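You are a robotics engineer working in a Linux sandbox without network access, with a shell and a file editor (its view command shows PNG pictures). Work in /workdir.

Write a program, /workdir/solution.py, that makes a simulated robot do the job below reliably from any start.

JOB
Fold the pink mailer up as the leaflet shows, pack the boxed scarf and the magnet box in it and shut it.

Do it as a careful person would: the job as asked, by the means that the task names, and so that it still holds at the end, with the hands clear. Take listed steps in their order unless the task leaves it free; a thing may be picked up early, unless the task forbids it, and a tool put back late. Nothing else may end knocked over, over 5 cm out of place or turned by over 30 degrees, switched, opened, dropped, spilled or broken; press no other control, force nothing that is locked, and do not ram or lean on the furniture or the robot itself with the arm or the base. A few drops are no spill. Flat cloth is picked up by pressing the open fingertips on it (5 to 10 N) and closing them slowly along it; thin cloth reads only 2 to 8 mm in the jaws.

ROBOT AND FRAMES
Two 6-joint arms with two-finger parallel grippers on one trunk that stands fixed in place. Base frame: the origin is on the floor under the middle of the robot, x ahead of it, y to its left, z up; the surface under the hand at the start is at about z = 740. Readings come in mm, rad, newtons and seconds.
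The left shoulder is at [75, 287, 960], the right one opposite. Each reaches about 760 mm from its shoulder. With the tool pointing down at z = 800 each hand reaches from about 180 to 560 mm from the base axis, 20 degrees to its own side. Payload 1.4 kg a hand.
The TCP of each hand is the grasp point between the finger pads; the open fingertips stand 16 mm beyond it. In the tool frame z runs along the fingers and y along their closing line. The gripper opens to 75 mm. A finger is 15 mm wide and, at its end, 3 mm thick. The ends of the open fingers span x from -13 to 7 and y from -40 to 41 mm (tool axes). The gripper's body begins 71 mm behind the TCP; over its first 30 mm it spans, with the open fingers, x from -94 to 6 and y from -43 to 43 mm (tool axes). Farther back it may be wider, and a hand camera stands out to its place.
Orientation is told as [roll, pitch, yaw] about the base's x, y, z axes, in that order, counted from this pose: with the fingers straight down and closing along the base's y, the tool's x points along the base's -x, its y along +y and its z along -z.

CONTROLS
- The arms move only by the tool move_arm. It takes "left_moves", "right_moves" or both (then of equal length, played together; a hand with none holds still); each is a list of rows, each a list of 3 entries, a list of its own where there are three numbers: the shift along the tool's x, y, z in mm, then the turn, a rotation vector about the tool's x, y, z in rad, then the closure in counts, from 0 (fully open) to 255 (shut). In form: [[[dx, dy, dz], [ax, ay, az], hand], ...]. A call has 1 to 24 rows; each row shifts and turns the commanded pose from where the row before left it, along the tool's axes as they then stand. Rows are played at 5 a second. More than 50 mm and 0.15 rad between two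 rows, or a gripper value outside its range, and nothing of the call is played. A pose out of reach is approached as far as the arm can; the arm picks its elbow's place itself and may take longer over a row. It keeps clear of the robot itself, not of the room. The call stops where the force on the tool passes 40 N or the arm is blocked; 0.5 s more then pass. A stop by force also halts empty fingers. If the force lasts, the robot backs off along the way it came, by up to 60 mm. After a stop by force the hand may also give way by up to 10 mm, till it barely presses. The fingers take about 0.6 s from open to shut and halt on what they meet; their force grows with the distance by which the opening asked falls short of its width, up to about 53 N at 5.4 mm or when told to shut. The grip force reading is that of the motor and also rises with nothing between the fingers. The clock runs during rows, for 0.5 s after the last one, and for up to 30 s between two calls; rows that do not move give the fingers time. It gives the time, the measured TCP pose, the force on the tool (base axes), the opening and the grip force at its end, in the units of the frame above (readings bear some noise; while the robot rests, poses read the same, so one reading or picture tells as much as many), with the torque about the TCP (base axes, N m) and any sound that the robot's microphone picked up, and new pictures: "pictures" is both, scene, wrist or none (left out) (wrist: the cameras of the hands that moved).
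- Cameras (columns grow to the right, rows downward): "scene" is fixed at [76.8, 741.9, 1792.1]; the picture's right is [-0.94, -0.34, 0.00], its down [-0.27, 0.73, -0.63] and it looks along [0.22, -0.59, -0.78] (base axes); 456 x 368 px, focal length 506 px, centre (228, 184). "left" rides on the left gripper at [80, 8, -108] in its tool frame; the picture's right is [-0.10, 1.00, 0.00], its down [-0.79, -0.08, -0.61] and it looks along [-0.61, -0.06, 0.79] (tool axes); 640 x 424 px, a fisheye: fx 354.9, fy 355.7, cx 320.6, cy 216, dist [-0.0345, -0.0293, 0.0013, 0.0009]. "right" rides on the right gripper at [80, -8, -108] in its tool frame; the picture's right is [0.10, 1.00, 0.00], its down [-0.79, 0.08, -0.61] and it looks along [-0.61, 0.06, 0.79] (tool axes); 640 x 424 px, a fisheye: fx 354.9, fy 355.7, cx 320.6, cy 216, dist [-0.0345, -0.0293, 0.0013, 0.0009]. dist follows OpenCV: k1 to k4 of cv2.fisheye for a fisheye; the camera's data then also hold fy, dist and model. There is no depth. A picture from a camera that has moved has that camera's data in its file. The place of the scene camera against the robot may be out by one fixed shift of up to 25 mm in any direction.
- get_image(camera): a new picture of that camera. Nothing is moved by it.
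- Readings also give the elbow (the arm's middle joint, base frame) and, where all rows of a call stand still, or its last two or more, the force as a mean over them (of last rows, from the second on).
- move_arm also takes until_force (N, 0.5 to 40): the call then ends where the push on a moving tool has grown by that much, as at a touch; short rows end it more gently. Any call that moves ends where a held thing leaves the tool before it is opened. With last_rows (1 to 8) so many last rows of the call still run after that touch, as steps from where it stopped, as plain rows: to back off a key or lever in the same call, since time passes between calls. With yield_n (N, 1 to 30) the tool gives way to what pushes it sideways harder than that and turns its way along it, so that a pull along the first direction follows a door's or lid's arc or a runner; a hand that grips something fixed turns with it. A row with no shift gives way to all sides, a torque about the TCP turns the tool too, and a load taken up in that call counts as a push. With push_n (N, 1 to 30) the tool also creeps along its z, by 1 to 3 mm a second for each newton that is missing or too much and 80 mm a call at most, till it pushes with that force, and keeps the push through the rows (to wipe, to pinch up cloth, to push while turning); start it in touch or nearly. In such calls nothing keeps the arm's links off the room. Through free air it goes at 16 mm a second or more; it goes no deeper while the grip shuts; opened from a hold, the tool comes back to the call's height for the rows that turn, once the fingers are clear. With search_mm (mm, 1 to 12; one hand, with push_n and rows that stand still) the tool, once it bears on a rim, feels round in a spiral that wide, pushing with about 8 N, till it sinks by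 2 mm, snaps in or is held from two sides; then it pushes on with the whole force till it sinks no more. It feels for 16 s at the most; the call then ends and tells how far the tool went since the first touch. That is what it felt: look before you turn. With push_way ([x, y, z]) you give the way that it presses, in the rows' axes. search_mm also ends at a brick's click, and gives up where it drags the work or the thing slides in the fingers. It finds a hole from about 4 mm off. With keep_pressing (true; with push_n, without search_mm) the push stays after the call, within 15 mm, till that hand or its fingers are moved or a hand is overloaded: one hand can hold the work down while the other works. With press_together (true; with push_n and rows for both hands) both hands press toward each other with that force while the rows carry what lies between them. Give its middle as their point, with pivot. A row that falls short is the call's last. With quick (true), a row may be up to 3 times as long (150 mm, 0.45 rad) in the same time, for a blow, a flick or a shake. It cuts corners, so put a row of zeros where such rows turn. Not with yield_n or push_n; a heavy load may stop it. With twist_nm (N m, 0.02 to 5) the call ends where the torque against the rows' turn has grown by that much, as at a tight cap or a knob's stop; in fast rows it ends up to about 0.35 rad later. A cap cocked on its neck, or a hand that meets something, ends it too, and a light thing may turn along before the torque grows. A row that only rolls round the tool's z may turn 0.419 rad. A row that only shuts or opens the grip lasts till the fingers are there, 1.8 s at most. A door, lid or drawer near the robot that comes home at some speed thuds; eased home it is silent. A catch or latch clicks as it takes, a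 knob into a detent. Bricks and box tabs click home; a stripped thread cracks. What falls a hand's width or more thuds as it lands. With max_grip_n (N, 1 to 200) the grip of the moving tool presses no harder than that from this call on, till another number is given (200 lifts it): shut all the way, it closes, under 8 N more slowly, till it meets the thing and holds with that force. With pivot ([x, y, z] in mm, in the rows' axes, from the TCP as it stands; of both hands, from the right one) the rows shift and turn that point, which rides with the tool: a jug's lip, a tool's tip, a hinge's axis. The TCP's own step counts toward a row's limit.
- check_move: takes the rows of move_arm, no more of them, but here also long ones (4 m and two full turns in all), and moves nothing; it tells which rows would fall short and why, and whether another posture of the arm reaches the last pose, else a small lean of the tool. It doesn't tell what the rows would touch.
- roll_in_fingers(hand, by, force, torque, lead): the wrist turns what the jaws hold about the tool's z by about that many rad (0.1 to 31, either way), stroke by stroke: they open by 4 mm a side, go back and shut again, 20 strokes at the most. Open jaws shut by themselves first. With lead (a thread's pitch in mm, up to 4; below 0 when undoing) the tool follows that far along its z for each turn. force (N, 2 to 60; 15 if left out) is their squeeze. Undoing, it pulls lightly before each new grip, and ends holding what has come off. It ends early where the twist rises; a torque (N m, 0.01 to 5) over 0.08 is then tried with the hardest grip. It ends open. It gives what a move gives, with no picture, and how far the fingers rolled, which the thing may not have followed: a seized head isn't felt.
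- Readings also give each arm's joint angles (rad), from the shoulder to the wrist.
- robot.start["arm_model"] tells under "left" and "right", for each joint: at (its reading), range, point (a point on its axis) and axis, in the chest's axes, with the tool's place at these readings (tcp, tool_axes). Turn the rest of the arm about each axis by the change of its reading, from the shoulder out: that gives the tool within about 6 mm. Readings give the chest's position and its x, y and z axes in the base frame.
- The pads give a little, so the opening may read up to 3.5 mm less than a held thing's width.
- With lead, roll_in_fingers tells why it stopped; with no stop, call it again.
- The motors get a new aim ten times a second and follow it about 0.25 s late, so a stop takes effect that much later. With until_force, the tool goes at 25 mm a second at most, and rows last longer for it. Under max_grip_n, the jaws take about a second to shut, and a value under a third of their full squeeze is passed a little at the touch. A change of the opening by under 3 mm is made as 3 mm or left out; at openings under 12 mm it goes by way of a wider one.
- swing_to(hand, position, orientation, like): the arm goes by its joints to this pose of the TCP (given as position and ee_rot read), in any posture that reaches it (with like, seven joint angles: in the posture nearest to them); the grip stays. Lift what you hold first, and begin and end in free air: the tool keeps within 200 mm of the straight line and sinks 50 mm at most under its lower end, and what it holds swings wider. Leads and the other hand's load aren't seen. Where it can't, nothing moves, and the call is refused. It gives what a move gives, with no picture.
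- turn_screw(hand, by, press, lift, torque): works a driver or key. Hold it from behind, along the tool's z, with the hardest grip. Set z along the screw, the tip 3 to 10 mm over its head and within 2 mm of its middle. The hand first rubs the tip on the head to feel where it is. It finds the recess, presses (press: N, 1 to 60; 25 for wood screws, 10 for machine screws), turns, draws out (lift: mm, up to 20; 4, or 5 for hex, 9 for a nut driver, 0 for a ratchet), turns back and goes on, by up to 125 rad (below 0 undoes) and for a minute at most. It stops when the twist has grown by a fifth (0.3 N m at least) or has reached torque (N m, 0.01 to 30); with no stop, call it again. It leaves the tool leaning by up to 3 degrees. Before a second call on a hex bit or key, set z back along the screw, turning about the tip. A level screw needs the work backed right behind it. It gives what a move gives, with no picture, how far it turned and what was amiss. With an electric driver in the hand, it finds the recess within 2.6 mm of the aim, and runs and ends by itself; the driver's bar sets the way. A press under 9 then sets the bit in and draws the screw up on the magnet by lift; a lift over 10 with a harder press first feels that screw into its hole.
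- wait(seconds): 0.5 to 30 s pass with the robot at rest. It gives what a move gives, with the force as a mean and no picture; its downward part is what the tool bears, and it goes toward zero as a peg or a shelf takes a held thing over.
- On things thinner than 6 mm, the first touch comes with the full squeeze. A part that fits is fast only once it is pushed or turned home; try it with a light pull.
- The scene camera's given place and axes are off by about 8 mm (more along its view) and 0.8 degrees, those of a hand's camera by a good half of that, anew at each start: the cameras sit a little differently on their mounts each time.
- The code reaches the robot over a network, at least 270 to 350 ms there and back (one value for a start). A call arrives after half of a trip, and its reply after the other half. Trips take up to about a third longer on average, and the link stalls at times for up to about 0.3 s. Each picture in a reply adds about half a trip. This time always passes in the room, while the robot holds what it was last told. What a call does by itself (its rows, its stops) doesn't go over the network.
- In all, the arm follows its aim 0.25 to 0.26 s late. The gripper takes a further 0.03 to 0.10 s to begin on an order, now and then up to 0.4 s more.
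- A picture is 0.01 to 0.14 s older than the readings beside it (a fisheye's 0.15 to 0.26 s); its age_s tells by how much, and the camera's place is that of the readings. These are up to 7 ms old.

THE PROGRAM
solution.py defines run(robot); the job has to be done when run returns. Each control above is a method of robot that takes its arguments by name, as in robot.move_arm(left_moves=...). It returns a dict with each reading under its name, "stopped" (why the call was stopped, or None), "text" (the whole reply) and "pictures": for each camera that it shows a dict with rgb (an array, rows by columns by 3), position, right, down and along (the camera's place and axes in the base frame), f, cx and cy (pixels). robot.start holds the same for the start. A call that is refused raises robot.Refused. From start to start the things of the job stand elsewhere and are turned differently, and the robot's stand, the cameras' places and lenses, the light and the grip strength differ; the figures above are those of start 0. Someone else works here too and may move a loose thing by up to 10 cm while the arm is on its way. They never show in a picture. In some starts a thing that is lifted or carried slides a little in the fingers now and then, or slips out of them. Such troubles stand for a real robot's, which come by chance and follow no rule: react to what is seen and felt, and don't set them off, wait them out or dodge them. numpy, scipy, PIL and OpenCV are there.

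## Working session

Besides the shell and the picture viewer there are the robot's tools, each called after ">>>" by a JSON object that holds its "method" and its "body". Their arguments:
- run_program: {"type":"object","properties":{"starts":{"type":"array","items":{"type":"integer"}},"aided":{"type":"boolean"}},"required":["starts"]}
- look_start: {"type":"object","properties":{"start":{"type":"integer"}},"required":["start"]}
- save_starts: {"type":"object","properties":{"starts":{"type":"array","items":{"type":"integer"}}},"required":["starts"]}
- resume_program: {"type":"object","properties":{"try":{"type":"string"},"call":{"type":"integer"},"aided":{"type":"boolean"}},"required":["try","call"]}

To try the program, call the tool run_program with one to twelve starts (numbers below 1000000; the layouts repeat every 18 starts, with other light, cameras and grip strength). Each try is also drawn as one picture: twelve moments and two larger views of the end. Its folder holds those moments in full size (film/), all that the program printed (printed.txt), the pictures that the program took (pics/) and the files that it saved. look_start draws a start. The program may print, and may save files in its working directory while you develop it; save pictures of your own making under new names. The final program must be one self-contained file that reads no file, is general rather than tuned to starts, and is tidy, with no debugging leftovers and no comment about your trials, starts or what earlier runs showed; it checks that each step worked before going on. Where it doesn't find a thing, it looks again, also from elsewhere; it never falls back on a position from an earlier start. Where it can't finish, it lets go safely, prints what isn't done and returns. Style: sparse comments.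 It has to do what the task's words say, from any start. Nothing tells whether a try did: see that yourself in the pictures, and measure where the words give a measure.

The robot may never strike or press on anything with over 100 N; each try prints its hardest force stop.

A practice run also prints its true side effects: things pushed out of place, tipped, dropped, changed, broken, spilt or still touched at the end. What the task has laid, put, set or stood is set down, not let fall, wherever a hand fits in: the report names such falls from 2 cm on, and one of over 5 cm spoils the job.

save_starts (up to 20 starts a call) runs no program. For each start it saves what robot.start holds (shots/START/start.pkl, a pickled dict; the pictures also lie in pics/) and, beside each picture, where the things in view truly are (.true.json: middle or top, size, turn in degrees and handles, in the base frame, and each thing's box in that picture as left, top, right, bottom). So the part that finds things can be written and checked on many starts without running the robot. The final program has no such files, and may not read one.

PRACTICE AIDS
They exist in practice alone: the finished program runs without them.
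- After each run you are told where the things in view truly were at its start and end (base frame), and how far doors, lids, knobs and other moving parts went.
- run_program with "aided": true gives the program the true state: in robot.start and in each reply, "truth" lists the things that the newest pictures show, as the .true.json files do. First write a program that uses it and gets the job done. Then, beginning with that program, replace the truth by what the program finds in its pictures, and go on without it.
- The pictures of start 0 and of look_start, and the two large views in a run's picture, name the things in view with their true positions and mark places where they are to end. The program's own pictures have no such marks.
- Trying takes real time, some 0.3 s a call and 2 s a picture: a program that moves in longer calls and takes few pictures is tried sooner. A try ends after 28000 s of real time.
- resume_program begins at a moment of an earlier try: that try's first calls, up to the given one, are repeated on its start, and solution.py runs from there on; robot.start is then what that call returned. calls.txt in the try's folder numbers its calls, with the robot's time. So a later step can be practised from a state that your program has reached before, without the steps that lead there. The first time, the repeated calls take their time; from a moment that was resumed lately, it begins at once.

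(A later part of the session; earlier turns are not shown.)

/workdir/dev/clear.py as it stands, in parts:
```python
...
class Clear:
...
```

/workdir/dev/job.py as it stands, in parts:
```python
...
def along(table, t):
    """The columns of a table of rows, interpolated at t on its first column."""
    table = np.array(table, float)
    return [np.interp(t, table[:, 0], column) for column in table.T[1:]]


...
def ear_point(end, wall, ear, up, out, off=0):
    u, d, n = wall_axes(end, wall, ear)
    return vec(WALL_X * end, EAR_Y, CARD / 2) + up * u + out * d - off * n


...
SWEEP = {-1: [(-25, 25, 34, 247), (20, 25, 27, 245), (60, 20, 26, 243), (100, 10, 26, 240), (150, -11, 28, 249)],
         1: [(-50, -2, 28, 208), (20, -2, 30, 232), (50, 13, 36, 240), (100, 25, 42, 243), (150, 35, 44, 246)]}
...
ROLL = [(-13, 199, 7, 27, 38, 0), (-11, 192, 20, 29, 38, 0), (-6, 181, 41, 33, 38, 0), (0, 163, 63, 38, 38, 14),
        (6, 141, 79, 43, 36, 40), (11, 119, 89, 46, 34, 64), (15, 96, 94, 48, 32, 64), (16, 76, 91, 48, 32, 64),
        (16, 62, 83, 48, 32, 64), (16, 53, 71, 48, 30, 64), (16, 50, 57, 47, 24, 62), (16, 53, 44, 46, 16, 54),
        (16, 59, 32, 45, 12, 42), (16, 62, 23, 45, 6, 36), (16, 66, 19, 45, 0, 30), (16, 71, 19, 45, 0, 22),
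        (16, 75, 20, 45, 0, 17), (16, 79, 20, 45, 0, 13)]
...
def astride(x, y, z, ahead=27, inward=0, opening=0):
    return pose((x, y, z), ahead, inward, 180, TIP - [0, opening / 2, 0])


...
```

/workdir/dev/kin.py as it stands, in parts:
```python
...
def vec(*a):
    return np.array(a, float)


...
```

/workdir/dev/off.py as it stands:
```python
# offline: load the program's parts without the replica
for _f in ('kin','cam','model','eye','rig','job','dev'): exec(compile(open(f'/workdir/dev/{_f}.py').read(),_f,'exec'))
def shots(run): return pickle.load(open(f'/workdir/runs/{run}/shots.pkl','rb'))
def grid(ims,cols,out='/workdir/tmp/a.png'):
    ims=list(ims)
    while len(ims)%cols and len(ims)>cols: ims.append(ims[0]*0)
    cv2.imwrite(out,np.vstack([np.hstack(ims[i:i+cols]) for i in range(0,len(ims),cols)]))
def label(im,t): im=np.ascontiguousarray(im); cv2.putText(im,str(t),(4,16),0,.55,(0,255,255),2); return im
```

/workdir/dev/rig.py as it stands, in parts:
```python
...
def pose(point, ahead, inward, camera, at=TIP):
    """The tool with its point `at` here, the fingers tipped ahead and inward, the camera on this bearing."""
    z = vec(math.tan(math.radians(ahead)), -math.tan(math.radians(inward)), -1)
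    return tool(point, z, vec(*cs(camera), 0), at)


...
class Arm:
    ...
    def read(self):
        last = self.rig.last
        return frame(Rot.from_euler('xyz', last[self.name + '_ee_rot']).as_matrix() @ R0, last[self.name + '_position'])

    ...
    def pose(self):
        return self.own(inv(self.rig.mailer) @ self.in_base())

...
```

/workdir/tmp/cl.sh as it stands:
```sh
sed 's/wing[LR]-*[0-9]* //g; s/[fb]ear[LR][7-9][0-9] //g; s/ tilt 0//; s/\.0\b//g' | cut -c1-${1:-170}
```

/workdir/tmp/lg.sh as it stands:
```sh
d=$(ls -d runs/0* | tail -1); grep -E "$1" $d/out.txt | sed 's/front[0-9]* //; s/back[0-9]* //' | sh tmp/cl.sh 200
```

```bash
cd /workdir && for s in 7 9 10; do echo "######## $s"; sed -n '/=== s_nudge/,$p' runs/036_start$s/out.txt | grep -v -e '^  File' -e '^    [a-z~^]' | sed 's/front[0-9]* //; s/back[0-9]* //' | sh tmp/cl.sh 190 | head -50; done
```

```text
######## 7
=== s_nudge call 221 t 438 wingL-3
 223 r look 115/134 tip [  1.4 193.6  21.6] moved [1.8 1.6 1.4] M [416, -136] -1
 226 r down tip [ -0.2 192.1   6.6] o 55.3 g 0.1 F [0.9, -0.2, 8] M [416, -136] -1
 227 r preloaded tip [  0.6 187.    3.9] o 56 g 2.7 F [0, -7.1, 8] M [417, -136] -1
 229 r pried tip [  2.5 146.1  82.8] o 55.7 g 1.4 F [2.4, -1.8, -2.8] innerR14 topR37 outerR17 M [417, -136] -1
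 231 r look 103/210 tip [ -1.1 201.9  92.6] moved [-1.7 -0.4  1.1] topR13 outerR17 M [417, -136] -1
 233 r look 182/266 tip [-12.5 229.6  13.7] moved [ 1.7 -1.9 -1.4] topR13 M [417, -136] -1
 236 r roll tip [ 16.9 101.5  76.8] o 64.2 g 0 F [-0.2, -2.7, 3.8] innerR7 topR44 outerR79 M [419, -135] 0
 237 r roll tip [24.5 72.2 27.2] o 30.2 g 1 F [-3.6, -1.3, 4.7] innerR50 topR99 outerR90 M [419, -135] 0
 238 r roll tip [25.  78.  27.2] o 17.1 g 30.4 F [-3.5, -2.7, 1.7] innerR87 topR79 outerR90 M [420, -135] 0
 239 r landed 48.1 tip [24.5 80.5 28.1] o 14.1 g 6.4 F [5, -0.9, -0.4] innerR100 topR72 outerR90 M [420, -136] 0
 240 r pressed 49.9 tip [25.1 80.5 24.6] o 14.2 g 8.8 F [-0.4, -1.4, 9.6] innerR100 topR72 outerR90 M [420, -136] 0
 241 r pinched tip [25.3 82.8 24.2] o 8.9 g 24.1 F [0.3, -1.7, 9] innerR108 topR72 outerR90 M [420, -136] 0
   ! 243 heard: click, click
   ! 243 stopped in row 6 (right hand): the force on the tool passed its limit at 43 N (the readings are from after the stop); the commanded pose is now the measured one
 244 r eased 16 50.6 tip [20.7 83.5 15.6] o 13.1 g 0.7 F [-4.9, -0.6, 9] innerR91 topR89 outerR90 M [421, -136] 0
 245 r pressed 52.4 tip [17.1 84.4 16.7] o 12.9 g 0 F [4.6, 1.2, -2.6] innerR91 topR89 outerR90 M [421, -136] 0
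 246 r pinched tip [16.1 84.9 16.4] o 9.1 g 29 F [3.3, 0.4, -0.5] innerR92 topR89 outerR90 M [421, -136] 0
   ! 247 stopped in row 3 (right hand): the force on the tool passed its limit at 46 N (the readings are from after the stop); the commanded pose is now the measured one
=== s_side1 call 249 t 493 innerR92 topR89 outerR90 wingL-3
 254 l look 98/119 tip [ 11.7 183.3  13.1] moved [-1.3  2.2  0.6] innerR92 topR89 outerR90 M [423, -137] -1 tilt 1
 257 l down tip [ 11.9 184.3   8.7] o 55.9 g 0.1 F [1.5, -0.9, 9.7] innerR92 topR89 outerR90 M [423, -137] -1 tilt 1
 258 l preloaded tip [ 10.5 173.2   8.2] o 56.2 g 1.1 F [-2.8, 6.8, 5.8] innerR92 topR89 outerR90 M [423, -137] -1 tilt 1
 260 l pried tip [  1.9 136.3  87.6] o 56 g 0.1 F [-0.6, 1, -2.8] innerR92 topR89 outerR90 M [424, -137] -1 tilt 1
 262 l look 116/172 tip [  6.9 194.   84.8] moved [-2.1 -1.3 -2. ] innerR92 topR89 outerR90 M [424, -137] -1 tilt 1
 264 l look 102/144 tip [ 13.7 185.2  25. ] moved [1.6 2.2 1.1] innerR92 topR89 outerR90 M [424, -137] -1 tilt 1
 267 l down tip [  4.2 189.3   6.2] o 55.9 g 0 F [0.4, -0.4, 14.8] innerR92 topR89 outerR90 M [424, -137] -1 tilt 1
 268 l preloaded tip [  5.4 168.6   7.7] o 56 g 0.4 F [-4.9, 5.7, 3.5] innerR92 topR89 outerR90 M [424, -138] -1 tilt 1
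 270 l pried tip [  2.1 135.3  87.9] o 56 g 0 F [-0.5, 2, -2.2] innerR92 topR89 outerR90 M [425, -138] -1 tilt 1
 272 l look 112/170 tip [  6.4 193.7  84.9] moved [-1.8 -1.1 -1.1] innerR92 topR89 outerR90 M [425, -138] -1 tilt 1
 274 l look 100/146 tip [ 12.9 185.2  25.1] moved [0.8 1.2 1.1] innerR92 topR89 outerR90 M [425, -137] -1 tilt 1
 277 l down tip [  3.7 188.    6.6] o 55.9 g 0 F [-0.9, -0.1, 14.9] innerR92 topR89 outerR90 M [425, -138] -1 tilt 1
 278 l preloaded tip [  6.2 165.6   8.6] o 56 g 0.7 F [-4.9, 4.9, 3.7] innerR92 topR89 outerR90 M [425, -138] -1 tilt 1
 280 l pried tip [  2.3 138.6  89.1] o 56 g 0 F [-0.9, 1.8, -1.9] innerR92 topR89 outerR90 M [425, -138] -1 tilt 1
 282 l look 110/170 tip [  7.3 193.2  84.4] moved [-1.8 -1.2 -1.3] innerR92 topR89 outerR90 M [425, -138] -1 tilt 1
 284 l look 96/143 tip [ 14.3 185.4  25.1] moved [1.1 1.3 1.3] innerR92 topR89 outerR90 M [425, -137] -1 tilt 1
 287 l down tip [  3.3 187.5   6.8] o 55.9 g 0.1 F [-2.1, 1.2, 14.1] innerR92 topR89 outerR90 M [425, -138] -1 tilt 1
 288 l preloaded tip [  7.  155.2   9.6] o 56 g 0.1 F [-3.5, 5.2, 0.6] innerR92 topR89 outerR90 M [425, -138] -1 tilt 1
 290 l pried tip [  1.1 130.7  89. ] o 56 g 0 F [-0.3, 2.5, -1.9] innerR92 topR89 outerR90 M [425, -138] -1 tilt 1
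 292 l look 112/172 tip [  5.4 193.8  83.5] moved [-1.9 -1.8 -1.5] innerR92 topR89 outerR90 M [425, -138] -1 tilt 1
Trace(most recent call last):
                           ~~~~^^^^^
                                                 ~~~~~~~~~~~^^^
<run_path>.Trouble: a side would not lift off the table
######## 9
=== s_nudge call 207 t 414 back89
 209 l look 104/139 tip [  4.7 198.6  25.3] moved [-2.3  3.8 -0.1] M [424, 80] -9
 212 l down tip [  0.7 192.5   4.5] o 55.4 g 0 F [-1.4, 0.3, 15.2] M [424, 80] -9
 213 l preloaded tip [  2.  184.3   3.4] o 56.1 g 2.8 F [3.2, 6.4, 5.9] M [424, 80] -9
 215 l pried tip [  4.1 146.6  83.1] o 55.8 g 0.9 F [2.9, 1.8, -2.3] outerL16 topL36 innerL14 M [424, 80] -9
 217 l look 112/175 tip [ -5.5 205.3  87.1] moved [-2.5 -1.8 -3. ] topL13 M [424, 80] -9
 219 l look 119/208 tip [-15.7 231.5  23.3] moved [ 5.7 -5.   5.7] topL13 M [424, 80] -9
 222 l roll tip [ 18.2 103.2  75.5] o 64.3 g 0.1 F [1, 1.8, 0.7] outerL83 topL36 innerL5 M [425, 80] -10
 223 l roll tip [24.2 66.5 26.2] o 29.9 g 1 F [-2.3, 0, 3.6] outerL89 topL98 innerL59 M [425, 80] -10
   ! 224 stopped in row 5 (left hand): the held thing left the tool; the commanded pose is now the measured one
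 224 l roll tip [25.8 71.5 27. ] o 12.9 g 0.6 F [-0.4, -1.3, 0.8] outerL90 topL70 innerL105 M [426, 80] -10
 225 l landed 47.8 tip [28.2 70.9 18.1] o 13.3 g 3.3 F [-0.7, -0.5, 6.8] outerL90 topL70 innerL105 M [426, 80] -10
 226 l pressed 49.2 tip [29.4 70.4 17.5] o 13.3 g 2.7 F [1.4, -0.9, 9.4] outerL90 topL71 innerL104 M [426, 80] -10
 227 l pinched tip [29.7 71.4 17.8] o 10.2 g 26.1 F [-2.9, 2.1, 10.1] outerL90 topL70 innerL109 M [426, 80] -10
 229 l eased 16 51.2 tip [30.4 70.2 17.7] o 13.3 g 0.6 F [-10.6, 3.8, 28.8] outerL90 topL70 innerL109 M [426, 80] -10
 230 l pressed 50.3 tip [29.  71.5 17.2] o 13.3 g 0.9 F [-13.9, 5.1, 29.1] outerL90 topL70 innerL109 M [426, 80] -10
 231 l pinched tip [29.4 71.2 17.4] o 9.9 g 25.5 F [-13.4, 6.7, 26.5] outerL90 topL69 innerL110 M [426, 80] -10
   ! 233 heard: click, click
   ! 233 stopped in row 5 (left hand): the force on the tool passed its limit at 44 N (the readings are from after the stop); the commanded pose is now the measured one
 234 l eased 19 52 tip [30.7 71.8 19.3] o 12.9 g 0.4 F [-2.9, 0.8, 9.1] outerL90 topL88 innerL92 M [427, 81] -10
 235 l pressed 55.7 tip [29.6 71.5 22.9] o 12.9 g 0 F [4.7, -2, 1.8] fearR68 outerL90 topL88 innerL92 M [428, 81] -10
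 236 l pinched tip [29.5 73.1 22.7] o 9.2 g 28.1 F [-0.1, -1.7, 5.5] fearR68 outerL90 topL89 innerL92 M [428, 81] -10
   ! 237 stopped in row 3 (left hand): the force on the tool passed its limit at 48 N (the readings are from after the stop); the commanded pose is now the measured one
=== s_side1 call 239 t 476 fearR66 outerL90 topL89 innerL92 back88
 244 r look 48/66 tip [ 11.7 177.    9.9] moved [-1.5 -3.9 -2. ] fearR69 outerL90 topL89 innerL91 M [431, 81] -10 tilt 1
 247 r down tip [ 11.6 184.6   6. ] o 56.1 g 0.1 F [1, 2.1, 12.9] fearR69 outerL90 topL89 outerR-2 innerL91 M [431, 81] -10 tilt 1
 248 r preloaded tip [ 10.8 172.7   5. ] o 56.4 g 1.1 F [-4.7, -6.6, 7.4] fearR69 outerL90 topL89 outerR-2 innerL91 M [431, 81] -10 tilt 1
 250 r pried tip [  4.1 138.2  83.4] o 56.4 g 0.1 F [-0.3, -0.9, -2.7] fearR69 outerL90 topL89 outerR-2 innerL91 M [432, 81] -10 tilt 1
 252 r look 86/162 tip [  5.1 196.9  86.5] moved [-2.3  0.7 -1.4] fearR69 outerL90 topL89 outerR-2 innerL91 M [432, 81] -10 tilt 1
 254 r look 68/90 tip [ 12.1 182.7  23.9] moved [ 1.4 -0.9 -0.3] fearR69 outerL90 topL89 outerR-2 innerL91 M [432, 81] -10 tilt 1
 257 r down tip [  3.2 190.9   0.1] o 56.1 g 0 F [-1.3, 0.9, 18] fearR69 outerL90 topL89 outerR-2 innerL91 M [432, 81] -10 tilt 1
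 258 r preloaded tip [  5.5 178.2  -1.2] o 56.8 g 2.8 F [-4.8, -9.9, 3.8] fearR69 outerL90 topL89 innerL91 M [435, 86] -9 tilt 1
 260 r pried tip [  4.2 135.5  82.6] o 56.4 g 0.1 F [0.2, -1.2, -2] fearR69 outerL90 topL90 topR9 innerL91 innerR-2 M [434, 86] -9 tilt 1
 262 r look 118/188 tip [  3.5 201.   94.4] moved [-3.5  5.3  3.6] fearR69 outerL90 topL90 topR9 innerL91 innerR-2 M [434, 86] -9 tilt 1
 264 r look 94/222 tip [ -0.2 220.5  17.3] moved [0.2 0.2 1.9] fearR69 outerL90 topL90 topR9 innerL91 innerR-2 M [434, 86] -9 tilt 1
 267 r roll tip [ 18.2 109.9  83.7] o 64.3 g 0.8 F [-4.4, -5.8, 2.3] fearR69 outerL90 topL90 outerR13 topR71 innerL90 innerR17 M [437, 91] -8 tilt 1
 268 r roll tip [24.1 78.5 42.8] o 29.9 g 0 F [-3.6, -3.8, 1.1] outerL90 topL90 topR58 innerL90 innerR4 M [435, 89] -9 tilt 1
 269 r roll tip [22.2 86.3 38.6] o 13.3 g 0 F [2.5, 4.5, -1.8] outerL90 topL90 topR58 innerL90 innerR4 M [435, 89] -9 tilt 1
 270 r landed 47.2 tip [19.7 89.  21.3] o 13.3 g 0 F [-0.1, 0.3, 3.1] outerL90 topL90 topR58 innerL90 innerR4 M [435, 88] -10 tilt 1
 271 r pressed 49.3 tip [23.9 89.2 11.3] o 13.3 g 2.1 F [-2.8, -2.5, 15.1] outerL90 topL90 topR58 innerL90 innerR4 M [435, 88] -10 tilt 1
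 272 r pinched tip [25.3 85.6 11.9] o 2.4 g 28.8 F [-2.8, -2, 13.3] outerL90 topL90 topR58 innerL90 innerR4 M [435, 88] -10 tilt 1
 274 r eased 16 51.3 tip [26.9 80.8 12.6] o 12.6 g 0.5 F [-5.1, -2.4, 20.7] outerL90 topL90 topR58 innerL90 innerR4 M [435, 88] -10 tilt 1
 275 r pressed 51.4 tip [27.6 80.7 13.5] o 12.6 g 0.1 F [-3.2, 0.6, 15.4] outerL90 topL90 topR58 innerL90 innerR4 M [435, 88] -10 tilt 1
 276 r pinched tip [28.1 85.1 13.3] o 2.7 g 28.8 F [-0.5, 4.5, 14.5] outerL90 topL90 topR58 innerL90 innerR4 M [435, 88] -10 tilt 1
 278 r eased 19 52.6 tip [28.5 79.8 13.6] o 12.9 g 0.4 F [-4.8, -2.8, 23.4] outerL90 topL90 topR58 innerL90 innerR4 M [435, 88] -9 tilt 1
 279 r pressed 52.6 tip [28.8 80.  14.1] o 12.6 g 0 F [-4.7, -2.2, 17.2] outerL90 topL90 topR58 innerL90 innerR4 M [435, 88] -9 tilt 1
 280 r pinched tip [29.3 84.8 14. ] o 2.7 g 27.9 F [-2.2, -0.8, 18.8] outerL90 topL90 topR58 innerL90 innerR4 M [435, 88] -10 tilt 1
 282 r eased 22 53.5 tip [29.7 79.6 14.6] o 12.9 g 0.3 F [-3, -2.1, 23.1] outerL90 topL90 topR58 innerL90 innerR4 M [435, 88] -9 tilt 1
 283 r pressed 52.9 tip [30.1 79.9 14.4] o 12.9 g 0.4 F [-6.9, -3.1, 21.7] outerL90 topL90 topR58 innerL90 innerR4 M [435, 88] -9 tilt 1
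 284 r pinched tip [30.2 84.5 14.2] o 2.7 g 28.4 F [-3, -2.5, 18.6] outerL90 topL90 topR58 innerL90 innerR4 M [435, 88] -9 tilt 1
######## 10
=== s_nudge call 214 t 412 wingL-18
 216 r look 94/134 tip [  5.1 194.4  21.7] moved [2.8 3.1 1.8] M [424, -140] 5
 219 r down tip [  0.3 190.9   7.5] o 55.3 g 0.1 F [0.9, -0.1, 10.8] M [424, -140] 5
 220 r preloaded tip [  0.8 186.4   4.9] o 56.2 g 2.8 F [2.3, -7.9, 6.9] M [424, -140] 5
 222 r pried tip [  2.5 145.8  83.3] o 55.7 g 0 F [0.4, -2.8, -3.9] innerR14 topR38 outerR16 M [424, -140] 5
 224 r look 70/204 tip [ -2.9 205.1  94.8] moved [-1.6  0.4  2.2] topR14 outerR16 M [424, -140] 5
 226 r look 144/286 tip [-15.7 233.2  11.6] moved [ 1.4 -2.1 -3.1] topR14 M [424, -140] 5
 229 r roll tip [ 15.1 100.7  75.3] o 64.3 g 0 F [4.3, -2.3, -1.6] innerR6 topR35 outerR86 M [425, -140] 5
 230 r roll tip [21.6 74.5 25.2] o 30.4 g 1.1 F [-4, -0.9, 4.5] innerR53 topR99 outerR90 M [425, -140] 5
 231 r roll tip [21.9 79.6 25.7] o 18.4 g 47.2 F [0.7, -2.4, 1.7] innerR84 topR82 outerR90 M [425, -140] 6
 232 r landed 48.2 tip [23.7 81.6 25.8] o 14.2 g 10 F [3.2, -0.6, -0.5] innerR101 topR71 outerR90 M [427, -140] 6
 233 r pressed 50 tip [24.7 81.8 22.3] o 14.3 g 10.3 F [-3.9, -1.6, 12.8] innerR102 topR71 outerR90 M [427, -140] 6
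 234 r pinched tip [24.7 84.  22.4] o 8.9 g 25.1 F [-0.1, -2.6, 8.8] innerR110 topR70 outerR90 M [427, -140] 6
   ! 236 heard: click, click
 236 r eased 16 51.6 tip [24.1 83.8 17.6] o 13 g 0.4 F [3.1, -0.3, 2] innerR91 topR90 outerR90 M [427, -140] 6
   ! 237 stopped in row 3 (right hand): the force on the tool passed its limit at 47 N (the readings are from after the stop); the commanded pose is now the measured one
 238 r pressed 53 tip [27.9 84.  19.6] o 13 g 0.2 F [-3.2, -1.5, 5.7] innerR90 topR90 outerR90 fearL69 M [428, -140] 7
 239 r pinched tip [28.1 84.5 19.8] o 9.2 g 27.3 F [-4.5, -4.1, 5.2] innerR90 topR90 outerR90 fearL68 M [428, -140] 7
=== s_side1 call 241 t 464 innerR90 topR91 outerR90 fearL67 wingL-18
 246 l look 90/120 tip [  9.3 184.9  12.4] moved [-0.1  1.4 -2.1] innerR90 topR91 outerR90 fearL67 M [429, -140] 6 tilt 3
 249 l down tip [ 10.8 185.6   8.7] o 56 g 0 F [0.2, 0.4, 11.7] innerR90 topR91 outerR90 fearL67 M [429, -140] 6 tilt 2
 250 l preloaded tip [ 10.1 166.8   9.8] o 56.2 g 0.4 F [-5.2, 5.4, 2.8] innerR90 topR91 outerR90 fearL67 M [429, -140] 6 tilt 2
 252 l pried tip [  5.  132.1  92.1] o 56 g 0.1 F [-2.8, 3.7, -2.3] innerR90 topR91 outerR90 fearL67 M [430, -140] 6 tilt 3
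 254 l look 110/155 tip [  4.6 196.7  86.7] moved [-1.   0.3 -0.3] innerR90 topR91 outerR90 fearL67 M [430, -140] 6 tilt 3
 256 l look 104/135 tip [  8.2 183.7  24.8] moved [-0.8  0.2  0.7] innerR90 topR91 outerR90 fearL67 M [430, -140] 6 tilt 3
 259 l down tip [  6.6 187.2   8.6] o 55.9 g 0 F [-0.8, -1, 14.5] innerR90 topR91 outerR90 fearL67 M [430, -140] 6 tilt 3
 260 l preloaded tip [  9.1 157.4  11.8] o 56 g 0 F [-3.7, 4.4, 1.6] innerR90 topR91 outerR90 fearL67 M [430, -140] 6 tilt 3
 262 l pried tip [  2.2 134.2  90.7] o 56 g 0 F [-1.9, 1.8, -2.5] innerR90 topR91 outerR90 fearL67 M [431, -140] 6 tilt 3
 264 l look 111/170 tip [  4.9 196.3  84.1] moved [-0.7 -1.1 -0.8] innerR90 topR91 outerR90 fearL67 M [431, -140] 6 tilt 3
 266 l look 104/140 tip [  9.8 186.3  24.8] moved [-0.3  0.7  0.7] innerR90 topR91 outerR90 fearL67 M [431, -140] 6 tilt 3
 269 l down tip [  7.8 187.4   8.5] o 55.9 g 0.1 F [-1.3, 0, 16.2] innerR90 topR91 outerR90 fearL67 M [431, -140] 6 tilt 3
 270 l preloaded tip [  9.6 160.3  11.4] o 56 g 0.1 F [-5.3, 4.2, 1] innerR90 topR91 outerR90 fearL67 M [431, -140] 6 tilt 3
 272 l pried tip [  2.  136.4  92.3] o 56 g 0.2 F [-2.2, 3.5, -1.7] innerR90 topR91 outerR90 fearL67 M [431, -140] 6 tilt 3
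 274 l look 106/160 tip [  5.4 197.6  85.5] moved [ 0.  -0.1 -0.8] innerR90 topR91 outerR90 fearL67 M [431, -140] 6 tilt 3
 276 l look 104/152 tip [  9.  186.7  23. ] moved [-0.8  0.4  0.6] innerR90 topR91 outerR90 fearL67 M [431, -140] 6 tilt 3
 279 l down tip [  7.5 187.1   8.2] o 55.9 g 0 F [-1, 0.2, 15.4] innerR90 topR91 outerR90 fearL67 M [431, -140] 6 tilt 3
 280 l preloaded tip [  9.7 151.5  12. ] o 56 g 0.1 F [-4.2, 4.9, 2.3] innerR90 topR91 outerR90 fearL67 M [431, -140] 6 tilt 3
 282 l pried tip [  2.7 128.6  91.1] o 56 g 0 F [-2, 2.9, -1.7] innerR90 topR91 outerR90 fearL67 M [432, -140] 6 tilt 3
 284 l look 108/168 tip [  4.7 196.4  83.4] moved [ 0.2 -0.3 -0.6] innerR90 topR91 outerR90 fearL67 M [432, -139] 6 tilt 3
Trace(most recent call last):
                           ~~~~^^^^^
                                                 ~~~~~~~~~~~^^^
<run_path>.Trouble: a side would not lift off the table
```

```bash
cd /workdir && for s in 0 2 13 7 9 10; do echo "######## $s"; grep -E '=== s_(ears|nudge|side1)|roll tip|pried' runs/036_start$s/out.txt | sed -n '/s_ears1/,$p' | grep -v 'pried' | sed 's/wing[LR]-*[0-9]* //g; s/ o [0-9.]* g [0-9.]* F \[[^]]*\]//' | cut -c1-170 | head -5; done; python - <<'E'
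exec(open('dev/off.py').read())
for s in (0,2,13,7,9,10):
    z=[z for z in shots(f'036_start{s}') if 'by' in z and 'roll_side' in z['by'][-1]]
    for q in z: print(s,q['n'],q['arm'],{k:round(v) for k,v in q['truth'].items() if 'ear' in k or k in('front','back')})
E
```

```text
######## 0
=== s_ears1 call 176 t 343 fearR-22 fearL87 front78 bearR-15 back78 bearL90
=== s_ears2 call 206 t 408 fearR80 fearL87 front76 bearR81 back74 bearL90
=== s_nudge call 220 t 441 fearR80 fearL87 front90 bearR81 back90 bearL90
 235 r roll tip [ 14.9 108.7  69.4] fearR80 fearL87 outerR20 topR79 front87 innerR6 bearR81 back87 bearL90 M [410.0, -82.0] 6 tilt 0
 236 r roll tip [23.2 84.8 22.7] fearR97 fearL87 topR153 front87 innerR8 bearR97 back87 bearL90 M [410.0, -82.0] 6 tilt 0
######## 2
=== s_ears1 call 154 t 294 fearR-25 fearL80 front84 bearL79 bearR-16 back77
=== s_ears2 call 185 t 359 fearR83 fearL80 front78 bearL79 bearR81 back76
=== s_nudge call 199 t 391 fearR83 fearL80 front91 bearL79 bearR81 back90
 214 r roll tip [ 17.3 104.   75.5] fearR86 fearL80 outerR63 topR67 innerR11 front88 bearL79 bearR85 back85 M [427.0, -35.0] 7 tilt 0
 215 r roll tip [49.5 61.7 52. ] fearR90 fearL60 outerR90 topR56 innerR59 front87 bearL79 bearR127 back92 lid-6 M [442.0, -31.0] 15 tilt 0
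######## 13
=== s_ears1 call 194 t 350 fearL-23 fearR83 bearL-15 bearR87 front77 back73 wingR-20
=== s_ears2 call 232 t 435 fearL74 fearR83 bearL78 bearR87 front82 back77 wingR-20
=== s_nudge call 246 t 467 fearL74 fearR83 bearL78 bearR87 front90 back89 wingR-20
 281 l roll tip [ 15.6 112.5  71.6] innerL4 fearL74 outerL12 topL70 fearR83 bearL78 bearR87 front85 back87 M [411.0, 14.0] 1 tilt 0
 282 l roll tip [24.9 79.7 27.4] innerL8 fearL91 topL149 fearR83 bearL91 bearR87 front85 back86 M [411.0, 14.0] 1 tilt 0
######## 7
=== s_ears1 call 178 t 343 fearL81 fearR-22 bearR-14 front83 bearL83 back78 wingL-3
=== s_ears2 call 207 t 405 fearL81 fearR88 bearR85 front77 bearL83 back72 wingL-3
=== s_nudge call 221 t 438 fearL81 fearR88 bearR85 front90 bearL83 back89 wingL-3
 236 r roll tip [ 16.9 101.5  76.8] fearL81 innerR7 topR44 outerR79 fearR89 bearR88 front90 bearL83 back88 M [419.0, -135.0] 0 tilt 0
 237 r roll tip [24.5 72.2 27.2] fearL81 innerR50 topR99 outerR90 fearR90 bearR90 front90 bearL83 back88 M [419.0, -135.0] 0 tilt 0
######## 9
=== s_ears1 call 155 t 297 fearL-22 fearR86 front80 bearL-14 bearR79 back74
=== s_ears2 call 193 t 381 fearL84 fearR86 front82 bearL86 bearR79 back70
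=== s_nudge call 207 t 414 fearL84 fearR83 front91 bearL86 bearR79 back89
 222 l roll tip [ 18.2 103.2  75.5] fearL89 fearR80 outerL83 topL36 front88 innerL5 bearL89 bearR79 back89 M [425.0, 80.0] -10 tilt 0
 223 l roll tip [24.2 66.5 26.2] fearL89 fearR80 outerL89 topL98 front88 innerL59 bearL89 bearR79 back89 M [425.0, 80.0] -10 tilt 0
######## 10
=== s_ears1 call 164 t 298 fearR-23 fearL82 bearL89 bearR-15 front80 back75 wingL-18
=== s_ears2 call 200 t 379 fearR94 fearL82 bearL89 bearR89 front79 back70 wingL-18
=== s_nudge call 214 t 412 fearR94 fearL82 bearL89 bearR89 front90 back89 wingL-18
 229 r roll tip [ 15.1 100.7  75.3] innerR6 fearR94 topR35 outerR86 fearL82 bearL89 bearR89 front90 back89 M [425.0, -140.0] 5 tilt 0
 230 r roll tip [21.6 74.5 25.2] innerR53 fearR93 topR99 outerR90 fearL82 bearL89 bearR90 front90 back89 M [425.0, -140.0] 5 tilt 0
0 232 right {'fearR': 80, 'fearL': 87, 'front': 90, 'bearR': 81, 'back': 90, 'bearL': 90}
2 211 right {'fearR': 83, 'fearL': 80, 'front': 91, 'bearL': 79, 'bearR': 81, 'back': 90}
13 278 left {'fearL': 74, 'fearR': 83, 'bearL': 78, 'bearR': 87, 'front': 88, 'back': 89}
7 233 right {'fearL': 81, 'fearR': 88, 'bearR': 85, 'front': 90, 'bearL': 83, 'back': 89}
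9 219 left {'fearL': 84, 'fearR': 81, 'front': 90, 'bearL': 86, 'bearR': 79, 'back': 89}
9 264 right {'fearL': 90, 'fearR': 69, 'front': 88, 'bearL': 90, 'bearR': 79, 'back': 88}
10 226 right {'fearR': 94, 'fearL': 82, 'bearL': 89, 'bearR': 89, 'front': 90, 'back': 89}
```

```bash
cd /workdir && cat dev/clear.py; sed -n 1,120p dev/sim.py | cut -c1-260
```

```text
# clearance queries on the replica's geometry
exec(open('/workdir/dev/sim.py').read()); exec(open('/workdir/dev/rig.py').read())
class Clear:
    def __init__(s,at=(381,0),yaw=0,margin=25):
        s.sim=Sim(at=at,off=0,yaw=yaw); s.m=s.sim.m; s.d=s.sim.d; s.M=frame(rz(yaw),[*at,740]); s.m.geom_margin[:]=0
        s.m.opt.disableflags|=0
        s.names=[s.m.geom(g).name for g in range(s.m.ngeom)]
        for g,n in enumerate(s.names):
            if s.m.geom_type[g]==2: s.m.geom_contype[g]=s.m.geom_conaffinity[g]=0
            elif n[:4] in('left','righ'): s.m.geom_margin[g]=margin/1e3
            elif n in PANELS or n in('table','slab','leaflet'): s.m.geom_conaffinity[g]=6; s.m.geom_contype[g]=0
        s.q0=s.d.qpos.copy(); s.q0[2]=.74; s.margin=margin
        for h in SIDE: s.q0[s.sim.adr[h]:s.sim.adr[h]+6]=q2m(h,vec(-.8,0,1.2,1.4,1.57,0))
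    def set(s,angles,hands):
        s.d.qpos[:]=s.q0; s.d.qpos[s.sim.ca]=np.radians([angles.get(n,0) for n in CREASES]); slack={}
        for h,(T,o) in hands.items():
            q,slack[h]=joints(h,s.M@(T if h=='left' else MIRROR@T@MIRROR)); a=s.sim.adr[h]; s.d.qpos[a:a+6]=q2m(h,q); s.d.qpos[a+6:a+8]=o/2e3; s.q=q
        return slack
    def __call__(s,angles,T,o=0,h='left',skip=(),other=None):
        sl=s.set(angles,{**({('right' if h=='left' else 'left'):other} if other else {}),h:(T,o)})[h]
        mujoco.mj_kinematics(s.m,s.d); mujoco.mj_collision(s.m,s.d); out={}
        for g1,g2,dist in zip(s.d.contact.geom1,s.d.contact.geom2,s.d.contact.dist):
            a,b=s.names[g1],s.names[g2]
            if not a.startswith(h): a,b=b,a
            if not a.startswith(h) or b.startswith(h): continue
            a=a[len(h)+1:]; a='f'+a[-1] if a[:4]=='fing' else a
            if any(a.startswith(x) and b.startswith(y) for x,y in skip): continue
            out[a+':'+b]=min(out.get(a+':'+b,99),dist*1e3)
        return sl,out
    def show(s,*a,n=3,**k):
        sl,o=s(*a,**k); return f'{sl:5.2f} '+' '.join(f'{k}={v:.0f}' for k,v in sorted(o.items(),key=lambda t:t[1])[:n])
    def snap(s,angles,hands): s.set(angles,hands); s.sim.film.append((s.d.qpos.copy(),0))
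def wall_axes(end, a):
    c, s = cs(a)
    return vec(end * c, 0, s), vec(-end * s, 0, c)
def on(end,a,E,K,r,dd=14,flip=-1):
    u, n = wall_axes(end, a)
    d = cs(E)[0] * vec(0, 1, 0) + cs(E)[1] * n
    return tool(vec(54 * end, EAR_Y, CARD / 2) + r * u + dd * d, -(d*cs(K)[0] + cs(K)[1] * u), flip*(u*cs(K)[0]-d*cs(K)[1]))
_C={}
def score(angles,T,o,skip,spots,other=None,touch=()):
    worst=(9,'')
    for at in spots:
        C=_C.get(at) or _C.setdefault(at,Clear(at[:2],*at[2:])); sl,out=C(angles,T,o,skip=skip,other=other)
        worst=min(worst,(sl/.15,f'slack{at}'),*[((v+1.5)*2 if k.split(':')[0] in('f0','f1') and k.split(':')[1] in touch else v/12,k) for k,v in out.items()])
    return worst
def best(angles,make,x0,spots,o=0,skip=(),other=None,touch=(),pull=.002,n=400,seed=0):
    r=np.random.default_rng(seed); x0=vec(*x0); f=lambda x:min(score(angles,make(*x),o,skip,spots,other,touch)[0],1.3)-pull*np.abs(x-x0).sum()
    x,v=x0,f(x0)
    for i in range(n):
        y=x+r.normal(size=len(x))*r.choice([2,6,20])*(r.random(len(x))<.6); w=f(y)
        if w>v: x,v=y,w
    s=score(angles,make(*x),o,skip,spots,other,touch); return x.round().astype(int).tolist(),round(s[0],2),s[1]
SPOTS=[(390,-130),(410,-130),(390,130),(410,130),(400,0)]
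# my own rough replica of the cell, for designing motions
import mujoco, copy, pickle
from scipy.spatial import ConvexHull
exec(''.join(open('/workdir/dev/'+f+'.py').read() for f in ('kin','cam','model')))
KP=vec(300,300,300,28,18,12); DEAD=np.radians([.08,.25,.2,.55,.55,.5])
NAMES={'front':'front wall','back':'back wall','lid':'lid','tuck':'tuck flap'}
for a,b in (('left','L'),('right','R')): NAMES.update({v+b:a+' '+k for k,v in (('front ear','fear'),('back ear','bear'),('outer wall','outer'),('wall top','top'),('inner wall','inner'),('lid wing','wing'))})
LEN={'front':170,'back':170,'lid':155,'tuck':144,'fear':55,'bear':55,'outer':110,'top':103,'inner':102,'wing':95}
def S(v,k=1e-3): return ' '.join('%.6g'%(x*k) for x in np.ravel(v))
def finger_hulls(s):
    sec=[(14.5,-3,7.5,1.6),(12.5,-6,9,2.4),(-15,-36,9,6),(-36,-60,9,13),(-50,-96,9,21),(-57,-96,9,22)]
    out=[]
    for grp in (sec[:3],sec[2:4],sec[3:]):
        out.append([(x,s*y,z) for z,a,b,t in grp for x in (a,b) for y in (0,t)])
    return out
def build(M,items,mu):
    asset='';n=[0]
    def mesh(P,**kw):
        nonlocal asset; n[0]+=1; asset+=f'<mesh name="m{n[0]}" vertex="{S(P)}"/>'
        return f'<geom type="mesh" mesh="m{n[0]}" '+' '.join(f'{k}="{v}"' for k,v in kw.items())+'/>'
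    def panel(name):
        par,at,axis,ol=PANELS[name]; ol=np.array(ol,float)[:,:2]
        heavy=2 if name in('floor','lid','back') else 20 if 'ear' in name else 8
        x=f'<body name="{name}" gravcomp="{1-1/heavy}"'+(f' pos="{S(M[:3,3])}" euler="0 0 {math.atan2(M[1,0],M[0,0])}"><freejoint/>' if par is None else '>')
        if par: x+=f'<joint name="{name}" pos="{S([*at,CARD/2])}" axis="{axis[0]} {axis[1]} 0" armature="1e-4" damping="8e-3" range="-2 3.08" frictionloss=".01" solimpfriction="0.999 0.9999 0.001" solreffriction="0.003 1"/>'
        x+=mesh([(*p,z) for p in ol for z in (0,CARD)],name=name,density=190*heavy,contype=1,conaffinity=15,rgba='1 .6 .7 1')
        return x+''.join(panel(k) for k in CREASES if PANELS[k][0]==name)+'</body>'
    def arm(h):
        s=SIDE[h]; ct=2 if s>0 else 4; ca=15-ct
        J=lambda i,ax:f'<joint name="{h}{i}" axis="{ax}" frictionloss="{KP[i]*DEAD[i]}" damping="{KP[i]*.06}" armature="{.05 if i<3 else .01}" solimpfriction="0.99 0.999 0.001" solreffriction="0.004 1"/>'
        G=lambda t,nm:f'<geom name="{h}_{nm}" {t} contype="{ct}" conaffinity="{ca}" density="400" rgba=".3 .3 .3 1"/>'
        cap=lambda a,b,r,nm:G(f'type="capsule" fromto="{S([*a,*b])}" size="{r/1e3}"',nm)
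        box=lambda a,b,nm:G(f'type="box" pos="{S((vec(*a)+b)/2)}" size="{S((vec(*b)-a)/2)}"',nm)
        B=lambda p,e='':f'<body pos="{S(p)}" gravcomp="1" {e}>'
        x=B([60,300*s,960])+J(0,'0 0 1')+'<inertial pos="0 0 0" mass=".5" diaginertia=".001 .001 .001"/>'
        x+=B([20,0,0])+J(1,'0 1 0')+cap([0,0,30],[0,0,264],32,'upper')
        x+=B([0,0,264])+J(2,'0 1 0')+cap([0,0,0],[245,0,60],30,'fore')
        x+=B([245,0,60])+J(3,'0 1 0')+cap([0,0,0],[0,0,35],30,'w1')+G(f'type="cylinder" fromto="{S([74,0,33,74,0,89])}" size=".035"','w2')+box([0,-30,25],[74,30,45],'w3')
        x+=B([74,0,0])+J(4,'0 0 1')+J(5,'1 0 0')+'<inertial pos="0 0 0" mass=".2" diaginertia=".0002 .0002 .0002"/>'
        x+=B(ry(90)@[44,0,166.3],f'euler="0 {math.pi/2} 0" name="{h}"')
        x+=G(f'type="cylinder" fromto="{S([-44,0,-87,-44,0,-198])}" size=".029"','motor')+box([-93,-45,-87],[6,45,-62],'rail')
        x+=cap([-20,0,-120],[70,8*s,-120],4,'stalk')+box([63,8*s-18,-132],[96,8*s+18,-102],'cam')
        for k in (1,-1):
            x+=f'<body gravcomp="1"><joint name="{h}f{k}" type="slide" axis="0 {k} 0" range="0 .0375" damping="60" armature=".5"/>'
            for i,H in enumerate(finger_hulls(k)): x+=mesh(H,name=f'{h}_fing{k}_{i}',contype=ct,conaffinity=ca,friction=f'{mu[0]} .003 .0001',condim=4,density=500,rgba='.2 .2 .2 1')
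            for i,(a,b) in enumerate([(-2,13),(6.5,13),(-9,5),(7.5,5),(-18,-5),(7.5,-5),(-30,-20),(7.5,-20),(-1,-5)]): x+=f'<geom name="{h}_fing{k}_0p{i}" type="sphere" size=".001" pos="{S([a,k*.8,b])}" contype="{ct}" conaffinity="1" friction="{mu[0]} .003 .00
            x+='</body>'
        return x+'</body>'*6
    w=f'<geom name="table" type="box" pos="{S([M[0,3]-140+400,0,720])}" size=".4 .8 .02" contype="8" conaffinity="7" rgba=".6 .75 .6 1"/>'
    w+='<geom name="slab" type="box" pos=".0575 0 .8625" size=".1175 .43 .0275" contype="8" conaffinity="7" rgba=".2 .2 .2 1"/>'
    w+=f'<geom name="leaflet" type="box" pos="{S([M[0,3]+310+80,M[1,3],740+120])}" euler="0 .55 0" size=".003 .21 .135" contype="8" conaffinity="7" rgba=".9 .9 .8 1"/>'
    w+=panel('floor')+arm('left')+arm('right')
    for nm,(p,yaw,size,col) in items.items():
        w+=f'<body name="{nm}" pos="{S([*p,740+size[2]/2])}" euler="0 0 {math.radians(yaw)}"><freejoint/><geom name="{nm}" type="box" size="{S(size,5e-4)}" mass=".04" contype="1" conaffinity="15" rgba="{col} 1"/></body>'
    act=''.join(f'<position joint="{h}{i}" kp="{KP[i]}"/>' for h in SIDE for i in range(6))+''.join(f'<position joint="{h}f1" kp="40000" forcerange="-106 106"/>' for h in SIDE)
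    eq=''.join(f'<joint joint1="{h}f1" joint2="{h}f-1" solref=".003 1"/>' for h in SIDE)
    eq+=''.join(f'<joint name="k{n}" joint1="{n}" polycoef="{math.pi/2} 0 0 0 0" active="false" solref=".01 1"/>' for n in CREASES if n[:-1] in('outer','top','inner'))
    ex=''.join(f'<exclude body1="outer{k}" body2="inner{k}"/>' for k in 'LR')
    return mujoco.MjModel.from_xml_string(f'<mujoco><compiler angle="radian"/><option timestep=".001" integrator="implicitfast" cone="elliptic" impratio="10"><flag multiccd="enable"/></option><default><geom friction="{mu[1]} .002 .0001" solref=".004 1" solimp=
def q2m(h,q): s=SIDE[h]; return vec(-s*q[0],q[1],q[2]-math.pi/2,q[3],s*(q[4]-math.pi/2),-s*q[5])
def m2q(h,m): s=SIDE[h]; return vec(-s*m[0],m[1],m[2]+math.pi/2,m[3],s*m[4]+math.pi/2,-s*m[5])
def jacob(h,q):
    T=links(h,q)[-1]; J=np.zeros((6,6))
    for i in range(6):
        U=links(h,q+np.eye(6)[i]*1e-5)[-1]; J[:3,i]=(U[:3,3]-T[:3,3])/1e-2; D=U[:3,:3]@T[:3,:3].T; J[3:,i]=vec(D[2,1],D[0,2],D[1,0])/1e-5
    return J
class Sim:
    class Refused(Exception): pass
    rev=45
    def __init__(s,at=(431,20),seed=0,mp=.5,mu=(1.2,.45),off=1.5,yaw=0):
        s.args=dict(at=at,seed=seed,mp=mp,mu=mu,off=off,yaw=yaw)
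        s.rng=r=np.random.default_rng(seed); M=frame(rz(yaw),[*at,740]); at=vec(*at)
        s.items={'boxed scarf':(at+[r.uniform(25,80),r.uniform(325,370)],r.uniform(-118,-60),(120,54,18),'.5 .6 .9'),'magnet box':(at+[r.uniform(27,70),-320],r.uniform(-110,-70),(72,46,16),'.9 .85 .7')}
        s.m=m=build(M,s.items,mu); s.d=d=mujoco.MjData(m)
        s.adr={h:m.joint(h+'0').qposadr[0] for h in SIDE}
        s.cj=[m.joint(n).id for n in CREASES]; s.ca=m.jnt_qposadr[s.cj]
        s.Mp=mp*1e-3*np.array([LEN[n.rstrip('LR')] for n in CREASES])*r.uniform(.96,1.04,16)
        s.z=z=dict(mx=np.zeros(16),rest=np.zeros(16),off={h:np.radians(r.normal(size=6)*off) for h in SIDE},cmd={},g={h:0 for h in SIDE},keep={},lim={h:200 for h in SIDE})
        for h,p in (('left',[262,75,1008]),('right',[285,-174,1007])):
            z['cmd'][h]=frame(R0,p); a=s.adr[h]; d.qpos[a:a+6]=q2m(h,joints(h,z['cmd'][h])[0]+z['off'][h]); d.qpos[a+6:a+8]=.0375; s.aim(h,z['cmd'][h],0)
        s.hits={}; s.film=[]; s.sound=[]; s.tick(); s.start=s.reply(); s.calls=0
    def dump(s): return pickle.dumps((s.args,s.d.qpos.copy(),s.d.ctrl.copy(),s.d.eq_active.copy(),s.d.time,s.z))
    @staticmethod
    def load(b):
        a,qp,ct,eq,t,z=pickle.loads(b); s=Sim(**a); s.d.qpos[:]=qp; s.d.ctrl[:]=ct; s.d.eq_active[:]=eq; s.d.time=t; s.z=z; s.d.qvel[:]=0; s.tick(); s.start=s.reply(); return s
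    def aim(s,h,T,g):
        q,sl=joints(h,T); i=0 if h=='left' else 1
        s.d.ctrl[6*i:6*i+6]=q2m(h,np.clip(q,LIMITS[:,0],LIMITS[:,1])+s.z['off'][h])
        now=s.d.qpos[s.adr[h]+6]; want=.0375*(1-g/255)-(.003 if g>=255 else 0); c=s.d.ctrl[12+i]
        s.d.ctrl[12+i]=max(np.clip(want,c-.00125,c+.00125) if s.d.time else want,now-s.z['lim'][h]*2/40000-.00005); return sl
    def q(s,h): a=s.adr[h]; return m2q(h,s.d.qpos[a:a+6])
    def read(s,h): return links(h,s.q(h)-s.z['off'][h])[-1]
    def force(s,h):
        i=0 if h=='left' else 1; tau=KP*(s.q(h)-m2q(h,s.d.ctrl[6*i:6*i+6])); return np.linalg.solve(jacob(h,s.q(h)).T,tau)
    def touch(s,h):
        b=s.m.body(h).id; mujoco.mj_rnePostConstraint(s.m,s.d); return s.d.cfrc_ext[b:b+3,3:].sum(0)
    def angles(s): return dict(zip(CREASES,np.degrees(s.d.qpos[s.ca])))
    def body(s,n): b=s.d.body(n); return frame(b.xmat.reshape(3,3).copy(),b.xpos*1e3)
    def tick(s):
        z=s.z; th=np.degrees(s.d.qpos[s.ca]); r=z['rest']; Y=np.maximum(10+.8*abs(r),np.minimum(z['mx'],28)); e=th-r
        out=np.sign(e)*np.maximum(abs(e)-np.where(e*r>=0,Y,np.minimum(Y,s.rev)),0); r=z['rest']=r+.55*out
        z['mx']=np.maximum(z['mx'],10+.8*abs(r)); M=s.Mp*np.interp(z['mx'],[10,13,16,22,32,48,75],[.7,1.0,1.12,1.05,.93,.95,1.05])
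        s.m.jnt_stiffness[s.cj]=M*.9/np.radians(z['mx']); s.m.qpos_spring[s.ca]=np.radians(z['rest']); s.m.dof_frictionloss[s.m.jnt_dofadr[s.cj]]=M*.1
        mujoco.mj_step(s.m,s.d,20)
        A=dict(zip(CREASES,th))
        for k in 'LR':
            if A['outer'+k]>80 and A['top'+k]+A['inner'+k]>165 and not s.d.eq_active[s.m.eq('kouter'+k).id]:
                p=apply(fold(A)['inner'+k],[0,217*(1 if k=='L' else -1),1.35])
                if abs(p[1])>79.5 and p[2]<3.5:
                    for n in ('outer','top','inner'): s.d.eq_active[s.m.eq('k'+n+k).id]=1
                    s.sound.append('a click')
        if round(s.d.time*50)%3==0:
            f=np.zeros(6)
            for i,c in enumerate(s.d.contact):
                a,b=sorted((s.m.geom(c.geom1).name,s.m.geom(c.geom2).name),key=lambda n:n[:4] not in('left','righ'))
                if a[:4] in('left','righ'):
                    mujoco.mj_contactForce(s.m,s.d,i,f); a=a.replace('fing1','finger').replace('fing-1','finger').split('p')[0] if 'fing' in a else a
                    key=a[0]+a[a.index('_'):].replace('finger_','f')+':'+b
                    if f[0]>s.hits.get(key,(.3,))[0]: s.hits[key]=(f[0],len(s.film))
    def gap(s):
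```

```bash
cd /workdir && cat > tmp/h.py <<'E'
exec(open('/workdir/dev/clear.py').read()); exec(open('/workdir/dev/job.py').read())
np.set_printoptions(precision=1,suppress=True)
A=dict(front=91,back=91,fearL=90,bearL=90,fearR=90,bearR=90,tuck=10,wingL=8,wingR=8)
spots=[(410,-130),(410,0),(425,70)]
CS={at:Clear(at,margin=45) for at in spots}
others=[(astride(*r),r[-1]) for r in ROLL[7:13]+ROLL[-1:]]
def sw(end,angle):
    lean = along([(0, 80), (40, 86), (100, 86), (160, 78)], angle)[0]
    return pose(ear_point(end, lean, angle, 19, 32, 4.5), *along(SWEEP[end], angle))
others+=[(sw(e,a),0) for e in (-1,1) for a in (110,165)]
def ev(x,full=False):
    T=pose((x[0],x[1],2.7),*x[2:]); out={}; sl=9
    for at,C in CS.items():
        for o in (others if at==(410,0) or full else others[2:4]):
            s,d=C(A,T,0,skip=[('f','floor'),('f','table')],other=o); sl=min(sl,s)
            for k,v in d.items(): out[k]=min(out.get(k,99),v)
    return sl,out
def f(x):
    sl,out=ev(x); lean=math.degrees(math.atan(math.hypot(math.tan(math.radians(x[2])),math.tan(math.radians(x[3])))))
    return min([sl*150]+[v-12 if 'right' in k else v for k,v in out.items()])-max(0,lean-24)*2-.02*lean
def show(x):
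    sl,out=ev(x,True); print(np.round(x).astype(int).tolist(),round(f(x),1),round(sl,2),' '.join(f'{k}={v:.0f}' for k,v in sorted(out.items(),key=lambda t:t[1])[:9]),flush=True)
show([-14,51,9,23,91]); show([4,51,9,23,91]); show([4,46,9,21,91]); show([-8,45,27,5,180])
r=np.random.default_rng(0)
for x0 in ([0,46,9,21,91],[-5,40,18,15,135],[-8,40,24,5,180],[0,45,0,22,70]):
    x=vec(*x0); v=f(x)
    for i in range(260):
        y=x+r.normal(size=5)*r.choice([1.5,4,9])*(r.random(5)<.6)*[1,1,1,1,2]; w=f(y)
        if w>v: x,v=y,w
    show(x)
E
timeout 550 python tmp/h.py
```

```text
[-14, 51, 9, 23, 91] -10.1 0.88 w2:tuck=-9 f2:fearL=1 rail:front=5 f2:front=6 rail:fearL=7 w2:lid=13 f2:bearL=15 w2:right_w2=28 w2:wingL=28
[4, 51, 9, 23, 91] -27.3 0.75 w2:tuck=-26 f2:fearL=2 rail:front=3 rail:fearL=5 w2:lid=7 f2:bearL=7 w3:tuck=16 rail:bearL=18 w2:wingL=19
[4, 46, 9, 21, 91] -26.9 0.65 w2:tuck=-26 rail:front=4 w2:lid=7 f2:fearL=9 f2:bearL=13 w3:tuck=15 f2:right_rail=16 f2:right_fing1_2=21 w2:wingL=26
[-8, 45, 27, 5, 180] -10.6 0.77 w2:tuck=-2 f2:lid=-0 f2:wingL=2 rail:wingL=5 f2:front=6 rail:fearL=7 w2:right_w2=9 f2:fearL=12 w3:right_w2=24
[-11, 45, 8, 22, 72] 0.7 0.65 w2:tuck=1 f1:front=1 rail:front=2 f2:fearL=2 f2:front=2 rail:fearL=3 w2:right_w2=15 f2:right_rail=16 f2:right_fing1_2=21
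[-9, 63, 20, 14, 118] -2.5 0.82 f2:fearL=-2 f1:fearL=-2 f2:front=-1 w2:tuck=-0 rail:front=6 f0:fearL=6 w2:right_w2=10 rail:fearL=12 f0:outerL=17
[-8, 51, 23, -6, 227] -3.1 0.36 f2:front=-3 rail:wingL=-2 w2:tuck=-1 f1:fearL=3 rail:lid=4 f1:bearL=4 f0:fearL=5 rail:front=5 f0:bearL=5
[3, 52, 6, 22, 52] -3.0 0.25 f2:front=-3 w2:tuck=-2 f1:front=-1 f2:fearL=-0 cam:wingL=0 f1:fearL=1 rail:front=4 rail:fearL=5 w2:lid=5
```

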